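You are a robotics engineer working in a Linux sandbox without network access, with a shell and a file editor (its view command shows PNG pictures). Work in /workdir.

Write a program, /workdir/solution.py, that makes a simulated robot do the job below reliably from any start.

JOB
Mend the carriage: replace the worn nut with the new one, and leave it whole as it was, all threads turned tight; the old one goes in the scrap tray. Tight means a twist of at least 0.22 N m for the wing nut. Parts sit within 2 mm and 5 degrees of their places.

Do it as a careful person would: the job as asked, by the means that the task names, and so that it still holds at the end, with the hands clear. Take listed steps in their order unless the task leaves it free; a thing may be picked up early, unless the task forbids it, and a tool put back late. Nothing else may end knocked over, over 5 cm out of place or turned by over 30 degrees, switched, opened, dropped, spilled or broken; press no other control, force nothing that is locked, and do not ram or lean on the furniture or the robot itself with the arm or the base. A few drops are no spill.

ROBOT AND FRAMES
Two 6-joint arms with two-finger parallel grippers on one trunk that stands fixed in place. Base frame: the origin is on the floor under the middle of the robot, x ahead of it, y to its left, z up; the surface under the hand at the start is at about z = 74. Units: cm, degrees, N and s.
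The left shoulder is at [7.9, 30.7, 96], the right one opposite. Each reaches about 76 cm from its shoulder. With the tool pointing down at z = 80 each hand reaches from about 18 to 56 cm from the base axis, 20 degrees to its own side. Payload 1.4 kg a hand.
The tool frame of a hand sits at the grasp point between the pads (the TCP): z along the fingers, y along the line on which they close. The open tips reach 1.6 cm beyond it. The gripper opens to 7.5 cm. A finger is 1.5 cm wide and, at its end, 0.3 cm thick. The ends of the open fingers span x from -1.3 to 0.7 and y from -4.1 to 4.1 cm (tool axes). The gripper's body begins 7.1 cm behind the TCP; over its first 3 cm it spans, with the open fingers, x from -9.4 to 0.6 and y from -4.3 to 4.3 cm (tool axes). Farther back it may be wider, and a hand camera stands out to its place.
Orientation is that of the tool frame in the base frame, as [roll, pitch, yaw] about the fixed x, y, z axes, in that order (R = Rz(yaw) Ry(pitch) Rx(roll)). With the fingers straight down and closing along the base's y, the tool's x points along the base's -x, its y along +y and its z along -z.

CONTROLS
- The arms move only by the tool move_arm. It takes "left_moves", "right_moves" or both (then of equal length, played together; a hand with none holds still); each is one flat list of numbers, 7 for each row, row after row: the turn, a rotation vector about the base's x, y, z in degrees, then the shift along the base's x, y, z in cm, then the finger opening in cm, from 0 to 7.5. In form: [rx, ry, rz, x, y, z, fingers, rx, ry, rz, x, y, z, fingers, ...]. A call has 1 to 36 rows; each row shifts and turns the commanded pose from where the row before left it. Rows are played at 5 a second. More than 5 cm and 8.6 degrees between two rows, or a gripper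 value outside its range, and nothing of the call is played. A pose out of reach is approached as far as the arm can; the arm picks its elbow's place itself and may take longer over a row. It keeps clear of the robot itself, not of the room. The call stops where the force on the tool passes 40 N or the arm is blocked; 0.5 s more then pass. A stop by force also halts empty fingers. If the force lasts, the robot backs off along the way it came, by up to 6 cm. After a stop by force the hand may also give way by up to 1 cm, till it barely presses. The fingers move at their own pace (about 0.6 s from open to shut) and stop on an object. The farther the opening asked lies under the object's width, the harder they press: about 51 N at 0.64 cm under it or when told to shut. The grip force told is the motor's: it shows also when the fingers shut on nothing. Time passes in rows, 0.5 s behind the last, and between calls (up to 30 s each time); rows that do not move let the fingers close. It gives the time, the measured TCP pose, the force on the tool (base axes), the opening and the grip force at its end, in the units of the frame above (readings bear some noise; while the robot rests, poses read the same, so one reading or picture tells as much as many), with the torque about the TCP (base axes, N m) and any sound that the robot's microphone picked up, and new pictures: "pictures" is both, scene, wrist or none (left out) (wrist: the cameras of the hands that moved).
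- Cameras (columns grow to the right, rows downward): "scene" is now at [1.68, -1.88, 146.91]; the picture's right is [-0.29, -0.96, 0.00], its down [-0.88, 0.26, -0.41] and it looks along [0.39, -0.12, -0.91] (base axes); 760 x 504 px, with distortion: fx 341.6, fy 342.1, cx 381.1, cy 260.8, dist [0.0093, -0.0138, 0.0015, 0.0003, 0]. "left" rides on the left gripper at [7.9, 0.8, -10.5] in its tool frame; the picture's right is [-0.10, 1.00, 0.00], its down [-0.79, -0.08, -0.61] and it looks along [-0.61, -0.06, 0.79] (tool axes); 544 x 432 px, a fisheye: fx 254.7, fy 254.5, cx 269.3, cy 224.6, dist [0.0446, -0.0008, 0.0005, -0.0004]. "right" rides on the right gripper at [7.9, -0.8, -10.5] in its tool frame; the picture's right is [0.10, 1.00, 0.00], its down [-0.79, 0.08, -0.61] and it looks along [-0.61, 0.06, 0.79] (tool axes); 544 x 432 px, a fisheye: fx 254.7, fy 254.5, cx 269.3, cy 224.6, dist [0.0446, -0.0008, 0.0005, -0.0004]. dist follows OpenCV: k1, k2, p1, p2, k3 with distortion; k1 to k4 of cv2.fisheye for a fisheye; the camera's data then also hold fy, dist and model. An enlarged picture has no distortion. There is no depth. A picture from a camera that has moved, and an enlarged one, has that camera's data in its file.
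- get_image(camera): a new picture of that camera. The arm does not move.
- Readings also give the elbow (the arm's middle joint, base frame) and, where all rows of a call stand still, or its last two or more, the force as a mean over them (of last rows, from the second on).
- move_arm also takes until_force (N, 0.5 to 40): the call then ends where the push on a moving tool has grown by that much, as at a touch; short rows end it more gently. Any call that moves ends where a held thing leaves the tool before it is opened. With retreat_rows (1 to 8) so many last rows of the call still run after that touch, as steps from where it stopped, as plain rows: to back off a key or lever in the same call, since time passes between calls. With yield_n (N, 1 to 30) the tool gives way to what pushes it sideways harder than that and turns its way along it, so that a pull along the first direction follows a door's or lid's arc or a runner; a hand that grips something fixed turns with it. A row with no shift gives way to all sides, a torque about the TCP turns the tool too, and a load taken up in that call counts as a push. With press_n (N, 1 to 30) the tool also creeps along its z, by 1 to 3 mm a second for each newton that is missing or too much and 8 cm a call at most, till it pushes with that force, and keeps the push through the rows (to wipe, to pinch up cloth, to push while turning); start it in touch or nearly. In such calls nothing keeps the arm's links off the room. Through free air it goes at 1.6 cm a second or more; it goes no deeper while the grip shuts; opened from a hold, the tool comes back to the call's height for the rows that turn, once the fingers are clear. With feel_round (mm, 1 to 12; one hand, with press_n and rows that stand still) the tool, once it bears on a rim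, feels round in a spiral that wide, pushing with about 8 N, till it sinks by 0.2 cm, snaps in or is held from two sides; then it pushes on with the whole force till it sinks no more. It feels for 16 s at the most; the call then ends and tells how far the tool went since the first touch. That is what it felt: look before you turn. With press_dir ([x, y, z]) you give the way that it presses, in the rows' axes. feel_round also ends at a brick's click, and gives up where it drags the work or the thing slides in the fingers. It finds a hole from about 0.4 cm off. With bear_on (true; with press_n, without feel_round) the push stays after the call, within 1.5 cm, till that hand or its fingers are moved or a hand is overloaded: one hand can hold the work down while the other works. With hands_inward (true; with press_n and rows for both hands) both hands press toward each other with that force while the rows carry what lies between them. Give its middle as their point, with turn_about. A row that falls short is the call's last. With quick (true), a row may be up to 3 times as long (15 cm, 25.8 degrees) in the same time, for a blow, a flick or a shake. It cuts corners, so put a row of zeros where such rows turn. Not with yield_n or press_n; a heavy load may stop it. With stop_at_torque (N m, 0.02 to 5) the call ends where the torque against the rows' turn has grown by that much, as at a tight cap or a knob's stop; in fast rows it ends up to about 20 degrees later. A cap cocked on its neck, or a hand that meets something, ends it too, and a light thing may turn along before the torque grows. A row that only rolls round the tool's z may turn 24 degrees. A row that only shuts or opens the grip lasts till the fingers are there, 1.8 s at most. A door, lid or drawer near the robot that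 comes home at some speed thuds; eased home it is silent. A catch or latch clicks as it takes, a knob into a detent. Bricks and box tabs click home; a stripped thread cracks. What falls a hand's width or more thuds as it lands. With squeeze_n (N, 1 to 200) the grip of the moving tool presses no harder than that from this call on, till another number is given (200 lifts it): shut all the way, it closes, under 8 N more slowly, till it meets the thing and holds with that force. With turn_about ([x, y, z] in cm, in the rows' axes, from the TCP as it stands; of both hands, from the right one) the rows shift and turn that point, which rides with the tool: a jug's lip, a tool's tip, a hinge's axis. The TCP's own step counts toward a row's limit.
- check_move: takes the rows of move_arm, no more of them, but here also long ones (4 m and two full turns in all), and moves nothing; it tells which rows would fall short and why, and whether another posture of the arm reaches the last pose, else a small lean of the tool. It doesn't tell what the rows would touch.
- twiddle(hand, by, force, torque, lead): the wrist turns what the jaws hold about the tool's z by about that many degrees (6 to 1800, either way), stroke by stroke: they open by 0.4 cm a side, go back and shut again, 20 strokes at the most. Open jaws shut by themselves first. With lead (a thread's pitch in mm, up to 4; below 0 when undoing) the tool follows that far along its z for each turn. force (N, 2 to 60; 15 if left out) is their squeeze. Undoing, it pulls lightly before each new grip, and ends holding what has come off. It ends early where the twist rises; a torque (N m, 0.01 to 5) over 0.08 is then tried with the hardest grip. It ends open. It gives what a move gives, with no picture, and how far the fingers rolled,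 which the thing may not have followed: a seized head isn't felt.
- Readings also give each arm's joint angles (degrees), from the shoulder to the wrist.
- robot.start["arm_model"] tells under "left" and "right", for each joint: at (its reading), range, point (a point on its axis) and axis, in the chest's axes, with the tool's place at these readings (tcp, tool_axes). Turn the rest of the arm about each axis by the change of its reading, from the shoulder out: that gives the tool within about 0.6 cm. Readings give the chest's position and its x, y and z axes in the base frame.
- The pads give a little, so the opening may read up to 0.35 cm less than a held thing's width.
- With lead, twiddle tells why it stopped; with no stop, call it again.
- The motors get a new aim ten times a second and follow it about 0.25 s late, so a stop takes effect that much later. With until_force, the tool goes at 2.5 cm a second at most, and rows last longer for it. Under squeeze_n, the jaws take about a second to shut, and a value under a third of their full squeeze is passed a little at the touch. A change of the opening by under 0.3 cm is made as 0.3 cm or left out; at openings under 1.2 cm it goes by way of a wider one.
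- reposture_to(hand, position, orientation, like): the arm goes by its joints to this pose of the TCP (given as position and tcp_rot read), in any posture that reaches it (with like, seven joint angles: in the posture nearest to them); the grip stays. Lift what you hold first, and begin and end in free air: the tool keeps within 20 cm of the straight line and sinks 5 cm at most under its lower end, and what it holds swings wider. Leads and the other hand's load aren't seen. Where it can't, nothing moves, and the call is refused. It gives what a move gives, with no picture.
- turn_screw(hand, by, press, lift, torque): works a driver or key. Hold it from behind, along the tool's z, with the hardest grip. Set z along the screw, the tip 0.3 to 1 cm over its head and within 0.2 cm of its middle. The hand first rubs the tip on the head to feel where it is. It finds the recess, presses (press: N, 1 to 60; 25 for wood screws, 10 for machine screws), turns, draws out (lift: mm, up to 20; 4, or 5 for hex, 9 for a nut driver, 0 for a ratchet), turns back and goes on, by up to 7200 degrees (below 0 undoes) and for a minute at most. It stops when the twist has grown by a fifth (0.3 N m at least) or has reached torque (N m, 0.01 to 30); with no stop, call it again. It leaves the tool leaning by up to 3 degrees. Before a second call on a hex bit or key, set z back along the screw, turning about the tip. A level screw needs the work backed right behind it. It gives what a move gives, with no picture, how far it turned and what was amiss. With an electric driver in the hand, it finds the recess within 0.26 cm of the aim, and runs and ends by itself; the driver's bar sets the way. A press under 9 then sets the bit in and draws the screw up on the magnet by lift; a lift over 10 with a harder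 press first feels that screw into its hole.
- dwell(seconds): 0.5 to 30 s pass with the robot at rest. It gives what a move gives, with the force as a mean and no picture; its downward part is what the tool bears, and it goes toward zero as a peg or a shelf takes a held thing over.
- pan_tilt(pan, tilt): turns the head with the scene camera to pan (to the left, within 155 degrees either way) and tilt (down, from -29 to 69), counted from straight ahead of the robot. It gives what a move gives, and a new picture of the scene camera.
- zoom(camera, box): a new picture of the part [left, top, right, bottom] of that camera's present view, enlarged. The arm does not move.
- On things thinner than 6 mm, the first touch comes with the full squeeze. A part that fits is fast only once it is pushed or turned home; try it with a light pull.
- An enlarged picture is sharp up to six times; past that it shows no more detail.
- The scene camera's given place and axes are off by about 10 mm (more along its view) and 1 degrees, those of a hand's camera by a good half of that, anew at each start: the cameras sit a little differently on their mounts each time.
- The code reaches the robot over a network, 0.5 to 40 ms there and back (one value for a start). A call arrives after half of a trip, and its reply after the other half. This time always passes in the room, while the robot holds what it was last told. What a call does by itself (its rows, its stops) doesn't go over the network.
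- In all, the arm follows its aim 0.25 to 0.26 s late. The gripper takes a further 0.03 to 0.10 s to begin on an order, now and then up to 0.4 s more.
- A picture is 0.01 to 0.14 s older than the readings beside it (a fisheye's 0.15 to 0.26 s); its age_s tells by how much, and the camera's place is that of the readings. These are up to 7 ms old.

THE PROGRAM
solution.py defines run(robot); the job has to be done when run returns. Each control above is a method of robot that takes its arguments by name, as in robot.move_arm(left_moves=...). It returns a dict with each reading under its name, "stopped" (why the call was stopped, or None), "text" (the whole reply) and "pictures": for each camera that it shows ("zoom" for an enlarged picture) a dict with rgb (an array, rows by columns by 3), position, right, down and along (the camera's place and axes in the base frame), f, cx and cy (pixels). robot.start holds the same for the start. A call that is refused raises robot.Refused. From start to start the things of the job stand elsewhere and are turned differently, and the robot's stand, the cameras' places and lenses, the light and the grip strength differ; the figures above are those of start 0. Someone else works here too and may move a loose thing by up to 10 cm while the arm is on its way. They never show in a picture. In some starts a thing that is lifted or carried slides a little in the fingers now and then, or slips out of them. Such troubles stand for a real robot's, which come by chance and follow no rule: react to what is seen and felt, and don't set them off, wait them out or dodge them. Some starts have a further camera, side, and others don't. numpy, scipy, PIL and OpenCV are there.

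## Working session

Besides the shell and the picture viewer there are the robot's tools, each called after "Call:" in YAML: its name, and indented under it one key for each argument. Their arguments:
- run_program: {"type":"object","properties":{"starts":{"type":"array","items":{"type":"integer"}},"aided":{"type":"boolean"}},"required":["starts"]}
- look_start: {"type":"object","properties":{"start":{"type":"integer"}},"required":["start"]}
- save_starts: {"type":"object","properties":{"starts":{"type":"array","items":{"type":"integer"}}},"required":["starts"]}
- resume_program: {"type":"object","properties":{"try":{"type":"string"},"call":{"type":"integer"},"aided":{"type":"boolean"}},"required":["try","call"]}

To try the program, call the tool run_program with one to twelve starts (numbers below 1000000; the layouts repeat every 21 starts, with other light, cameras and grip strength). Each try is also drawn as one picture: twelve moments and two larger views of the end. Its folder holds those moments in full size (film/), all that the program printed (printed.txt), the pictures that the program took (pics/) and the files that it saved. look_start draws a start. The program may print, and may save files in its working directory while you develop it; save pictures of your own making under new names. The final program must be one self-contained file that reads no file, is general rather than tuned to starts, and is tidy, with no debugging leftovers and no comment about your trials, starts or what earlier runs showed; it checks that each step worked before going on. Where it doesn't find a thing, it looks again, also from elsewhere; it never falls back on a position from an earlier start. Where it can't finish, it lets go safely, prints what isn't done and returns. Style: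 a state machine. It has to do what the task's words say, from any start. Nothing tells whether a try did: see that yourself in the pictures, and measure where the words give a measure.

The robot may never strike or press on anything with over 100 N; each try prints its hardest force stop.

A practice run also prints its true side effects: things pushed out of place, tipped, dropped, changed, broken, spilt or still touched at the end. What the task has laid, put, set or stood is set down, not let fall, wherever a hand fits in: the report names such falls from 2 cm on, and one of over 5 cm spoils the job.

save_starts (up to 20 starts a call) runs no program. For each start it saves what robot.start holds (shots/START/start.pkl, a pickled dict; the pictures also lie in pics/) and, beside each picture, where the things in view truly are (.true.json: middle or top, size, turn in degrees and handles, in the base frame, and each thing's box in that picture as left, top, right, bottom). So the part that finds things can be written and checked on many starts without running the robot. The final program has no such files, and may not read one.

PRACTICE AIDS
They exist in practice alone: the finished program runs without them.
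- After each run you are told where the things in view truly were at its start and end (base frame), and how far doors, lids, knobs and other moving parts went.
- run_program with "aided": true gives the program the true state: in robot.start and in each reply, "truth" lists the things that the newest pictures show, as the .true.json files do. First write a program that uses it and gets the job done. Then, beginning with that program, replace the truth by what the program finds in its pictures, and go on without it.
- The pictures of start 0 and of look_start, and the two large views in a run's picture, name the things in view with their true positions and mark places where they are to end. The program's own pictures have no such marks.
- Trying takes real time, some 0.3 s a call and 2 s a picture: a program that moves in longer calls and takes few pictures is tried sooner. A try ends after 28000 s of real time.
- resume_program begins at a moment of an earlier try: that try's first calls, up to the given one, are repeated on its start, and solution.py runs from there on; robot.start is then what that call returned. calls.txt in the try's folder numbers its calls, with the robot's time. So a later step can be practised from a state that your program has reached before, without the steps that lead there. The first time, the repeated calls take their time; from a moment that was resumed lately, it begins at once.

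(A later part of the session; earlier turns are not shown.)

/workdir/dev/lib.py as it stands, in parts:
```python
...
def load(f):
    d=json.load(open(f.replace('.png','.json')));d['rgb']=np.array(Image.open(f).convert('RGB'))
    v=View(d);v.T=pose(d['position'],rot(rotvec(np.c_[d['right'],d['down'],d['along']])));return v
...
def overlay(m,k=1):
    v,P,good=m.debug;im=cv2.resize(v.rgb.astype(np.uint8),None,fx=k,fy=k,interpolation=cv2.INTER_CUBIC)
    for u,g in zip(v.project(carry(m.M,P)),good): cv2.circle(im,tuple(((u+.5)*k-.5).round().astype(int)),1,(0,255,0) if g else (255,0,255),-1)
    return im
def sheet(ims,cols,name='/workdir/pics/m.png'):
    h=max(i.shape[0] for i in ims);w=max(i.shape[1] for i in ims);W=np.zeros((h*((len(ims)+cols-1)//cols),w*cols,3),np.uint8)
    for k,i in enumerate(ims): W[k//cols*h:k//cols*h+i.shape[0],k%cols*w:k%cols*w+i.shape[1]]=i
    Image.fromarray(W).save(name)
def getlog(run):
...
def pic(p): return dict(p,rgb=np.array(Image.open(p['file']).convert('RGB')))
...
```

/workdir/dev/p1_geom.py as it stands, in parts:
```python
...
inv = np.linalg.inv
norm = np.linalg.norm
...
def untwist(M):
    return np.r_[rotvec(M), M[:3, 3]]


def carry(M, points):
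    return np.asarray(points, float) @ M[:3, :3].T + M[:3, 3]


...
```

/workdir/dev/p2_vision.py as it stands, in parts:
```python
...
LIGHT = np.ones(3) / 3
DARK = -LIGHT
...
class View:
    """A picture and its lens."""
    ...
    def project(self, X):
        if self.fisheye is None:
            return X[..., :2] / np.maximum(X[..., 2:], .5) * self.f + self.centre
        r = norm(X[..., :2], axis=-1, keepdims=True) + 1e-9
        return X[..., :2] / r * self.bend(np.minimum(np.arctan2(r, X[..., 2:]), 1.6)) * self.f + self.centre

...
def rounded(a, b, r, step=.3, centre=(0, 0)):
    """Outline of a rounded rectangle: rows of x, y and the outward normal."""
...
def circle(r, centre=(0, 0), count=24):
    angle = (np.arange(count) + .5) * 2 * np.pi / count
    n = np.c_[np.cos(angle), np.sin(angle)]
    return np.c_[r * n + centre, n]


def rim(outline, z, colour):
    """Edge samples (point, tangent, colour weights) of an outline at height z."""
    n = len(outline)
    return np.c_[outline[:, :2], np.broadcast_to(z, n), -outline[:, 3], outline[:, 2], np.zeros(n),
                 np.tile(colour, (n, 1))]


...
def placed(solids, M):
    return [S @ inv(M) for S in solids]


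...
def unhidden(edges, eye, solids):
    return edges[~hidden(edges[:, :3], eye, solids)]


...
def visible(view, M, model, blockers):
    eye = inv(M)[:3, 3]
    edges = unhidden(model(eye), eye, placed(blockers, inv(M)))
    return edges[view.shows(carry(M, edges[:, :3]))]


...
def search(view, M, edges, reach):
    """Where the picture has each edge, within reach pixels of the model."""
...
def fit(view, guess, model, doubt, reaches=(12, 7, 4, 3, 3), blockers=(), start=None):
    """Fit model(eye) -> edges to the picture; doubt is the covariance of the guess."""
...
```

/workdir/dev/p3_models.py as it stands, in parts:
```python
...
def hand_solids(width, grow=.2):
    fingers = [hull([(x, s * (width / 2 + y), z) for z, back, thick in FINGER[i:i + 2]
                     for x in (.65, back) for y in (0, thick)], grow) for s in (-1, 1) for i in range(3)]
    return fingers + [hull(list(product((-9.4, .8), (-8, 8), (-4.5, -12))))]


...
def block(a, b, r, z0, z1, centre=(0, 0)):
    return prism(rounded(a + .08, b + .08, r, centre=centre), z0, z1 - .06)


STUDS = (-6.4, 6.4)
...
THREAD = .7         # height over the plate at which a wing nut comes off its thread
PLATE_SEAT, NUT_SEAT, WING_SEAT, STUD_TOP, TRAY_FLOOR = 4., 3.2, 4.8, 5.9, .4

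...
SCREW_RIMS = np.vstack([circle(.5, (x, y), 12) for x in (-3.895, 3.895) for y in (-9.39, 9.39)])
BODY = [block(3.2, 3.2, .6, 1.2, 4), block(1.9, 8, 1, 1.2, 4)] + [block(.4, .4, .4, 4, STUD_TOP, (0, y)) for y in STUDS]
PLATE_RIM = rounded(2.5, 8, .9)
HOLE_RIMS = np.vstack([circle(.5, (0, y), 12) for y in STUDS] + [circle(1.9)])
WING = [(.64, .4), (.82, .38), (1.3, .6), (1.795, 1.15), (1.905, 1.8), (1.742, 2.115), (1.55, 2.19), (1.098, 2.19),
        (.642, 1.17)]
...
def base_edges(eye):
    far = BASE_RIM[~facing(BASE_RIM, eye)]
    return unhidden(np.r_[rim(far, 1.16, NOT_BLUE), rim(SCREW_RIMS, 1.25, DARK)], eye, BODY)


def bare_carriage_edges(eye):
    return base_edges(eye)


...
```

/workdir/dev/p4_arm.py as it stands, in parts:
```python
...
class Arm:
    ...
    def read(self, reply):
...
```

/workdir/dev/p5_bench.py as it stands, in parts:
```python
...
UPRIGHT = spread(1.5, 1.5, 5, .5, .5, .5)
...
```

View /workdir/pics/m.png

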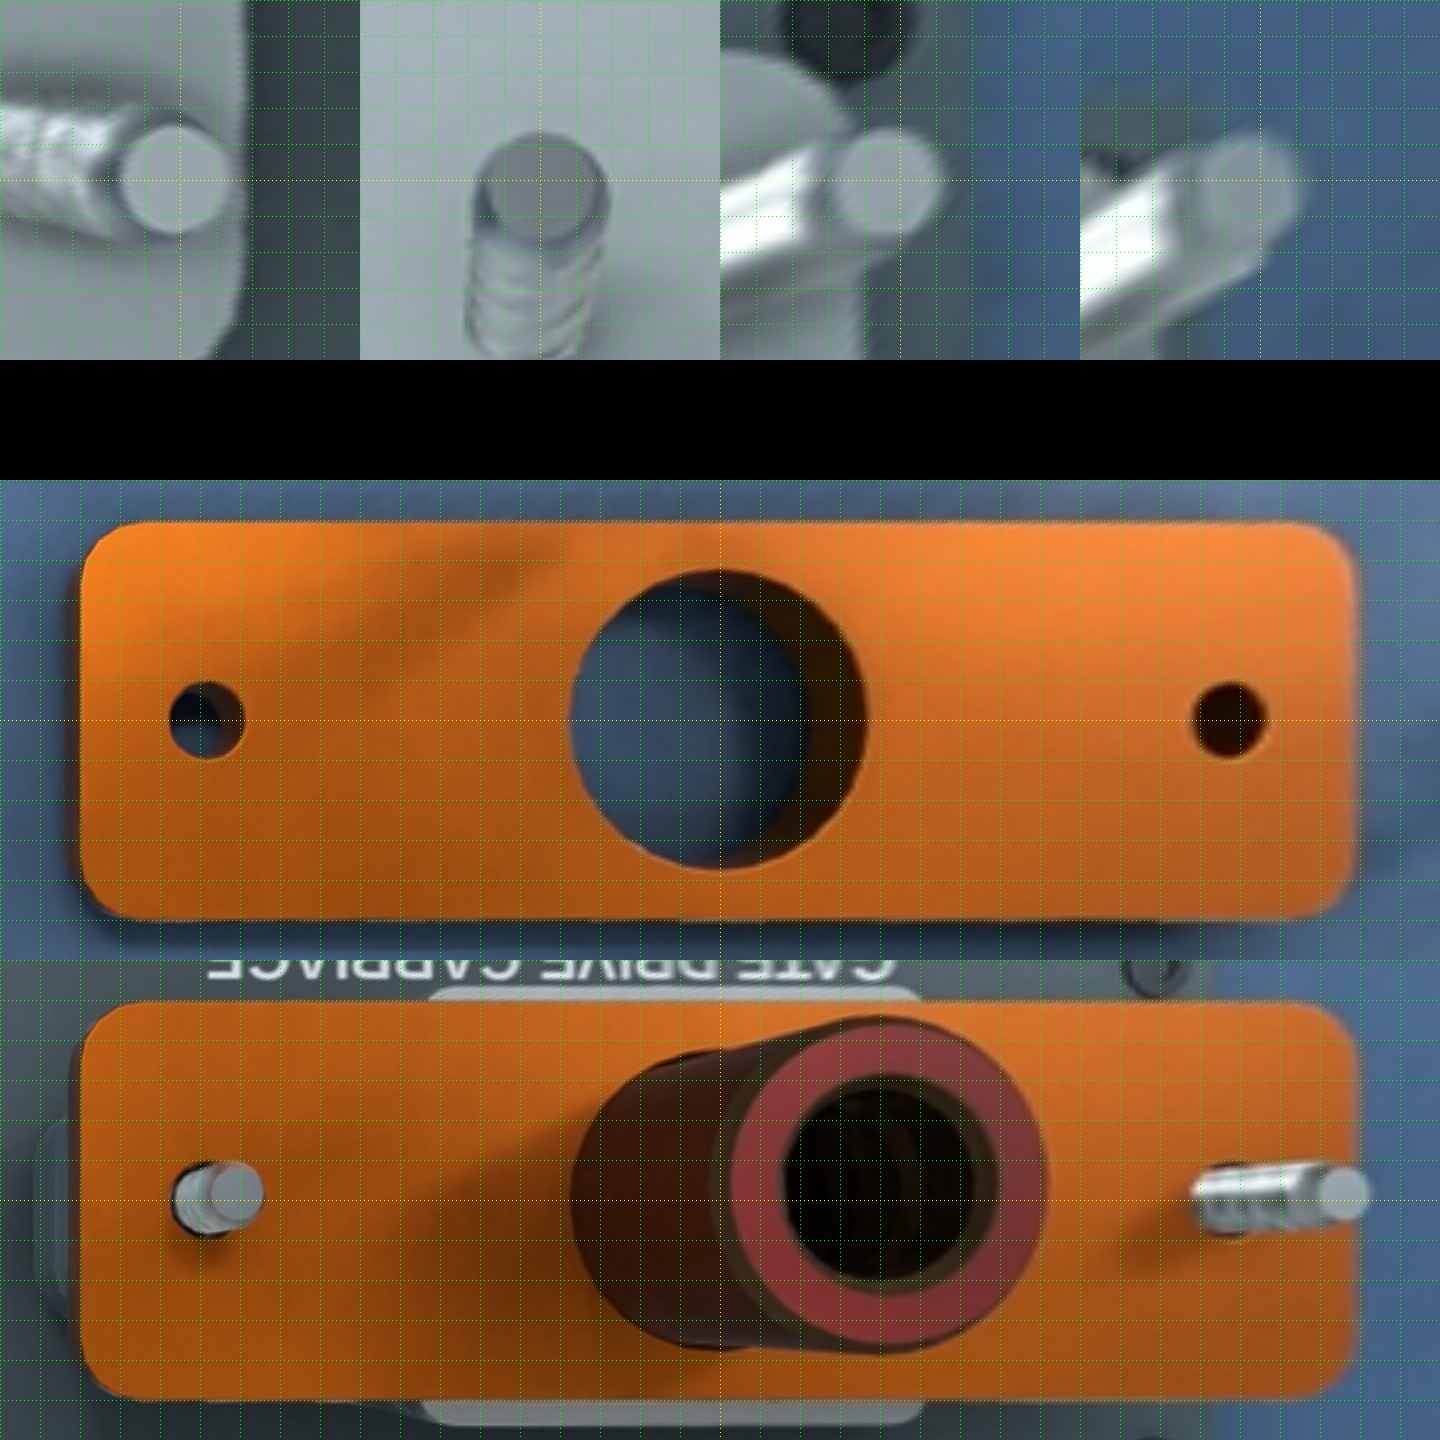

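```bash
cd /workdir/dev
python3 - <<'E'
s=open('p3_models.py').read()
s=s.replace("4., 3.2, 4.8, 5.9, .4","4., 3.2, 4.8, 5.93, .4")
s=s.replace("""BODY = [block(3.2, 3.2, .6, 1.2, 4), block(1.9, 8, 1, 1.2, 4)] + [block(.4, .4, .4, 4, STUD_TOP, (0, y)) for y in STUDS]
""","""BOSS_RIM, LOBE_RIM = rounded(2.89, 3.38, .5), rounded(1.58, 7.98, .8)
BODY_RIM = np.r_[BOSS_RIM[(np.abs(BOSS_RIM[:, 0]) > 1.8)], LOBE_RIM[np.abs(LOBE_RIM[:, 1]) > 3.6]]
POCKET_RIM = rounded(2.3, 2.6, 0)
BODY = [block(2.9, 3.4, .5, 1.2, 4), block(1.6, 8, .8, 1.2, 4)] + [block(.4, .4, .4, 4, STUD_TOP, (0, y)) for y in STUDS]
""")
s=s.replace("""HOLE_RIMS = np.vstack([circle(.5, (0, y), 12) for y in STUDS] + [circle(1.9)])
""","")
s=s.replace("""def bare_carriage_edges(eye):
    return base_edges(eye)
""","""def bare_carriage_edges(eye):
    return np.r_[base_edges(eye), unhidden(np.r_[rim(BODY_RIM, 3.98, LIGHT), rim(POCKET_RIM, 3.98, DARK)], eye, BODY)]
""")
open('p3_models.py','w').write(s)
E
cat > m2.py <<'E'
exec(open('lib.py').read())
log=getlog('020_start0')
S={s['n']:s for s in pickle.load(open('../runs/020_start0/sights.pkl','rb'))}
V=lambda n:View(pic(log[n][2]['pictures']['zoom']))
ims=[]
for n in(51,53,55,57,59,61):
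    v=V(n);M=S[n]['M'];bl=placed(hand_solids(7.5),inv(S[n]['mount']))
    m=fit(v,M,bare_carriage_edges,UPRIGHT,(5,3,3,3),bl);ims.append(overlay(m))
    m0=fit(v,M,base_edges,UPRIGHT,(5,3,3,3),bl)
    print(n,m.count,m.share,untwist(inv(m0.M)@m.M))
    # residuals by group
    e=visible(v,m.M,bare_carriage_edges,bl);f,nn,c=search(v,m.M,e,3);r=((f-v.project(carry(m.M,e[:,:3])))*nn).sum(1)*norm(carry(m.M,e[:,:3]),axis=1)/v.f[0]
    eye=inv(m.M)[:3,3];out=np.c_[e[:,4],-e[:,3]];fc=((eye[:2]-e[:,:2])*out).sum(1)>0
    for name,k in(('rim',e[:,2]<1.2),('screw',(e[:,2]>1.2)&(e[:,2]<2)),('bodyN',(e[:,2]>3)&(e[:,6]>0)&fc),('bodyF',(e[:,2]>3)&(e[:,6]>0)&~fc),('pockN',(e[:,2]>3)&(e[:,6]<0)&fc),('pockF',(e[:,2]>3)&(e[:,6]<0)&~fc)):
        print('   ',name,(k&c).sum(),'%.3f'%np.median(r[k&c]),end='')
    print()
sheet(ims,3)
E
python3 m2.py
```

```text
51 346 1.0 [-0.05  0.02  0.    0.    0.   -0.01]
    rim 102 0.003    screw 48 -0.005    bodyN 51 0.003    bodyF 81 0.003    pockN 17 -0.021    pockF 47 -0.025
53 291 1.0 [ 0.01 -0.06  0.01 -0.   -0.   -0.  ]
    rim 73 -0.002    screw 31 0.010    bodyN 53 0.008    bodyF 70 0.013    pockN 17 -0.027    pockF 47 -0.020
55 324 1.0 [-0.06  0.08 -0.03  0.    0.   -0.  ]
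    rim 88 0.002    screw 46 0.002    bodyN 55 0.005    bodyF 71 0.011    pockN 32 -0.010    pockF 32 -0.050
57 304 1.0 [-0.03 -0.08 -0.02 -0.    0.   -0.  ]
    rim 82 -0.001    screw 34 0.003    bodyN 53 0.008    bodyF 71 0.010    pockN 17 -0.024    pockF 47 -0.031
59 358 0.9944444444444445 [-0.07 -0.    0.03 -0.    0.01 -0.01]
    rim 119 0.002    screw 48 0.003    bodyN 21 -0.016    bodyF 108 0.002    pockN 15 0.004    pockF 49 -0.013
61 261 0.9961832061068703 [ 0.1   0.01  0.09 -0.   -0.01  0.  ]
    rim 45 0.000    screw 36 0.002    bodyN 57 0.011    bodyF 63 0.014    pockN 31 -0.028    pockF 29 -0.034
```

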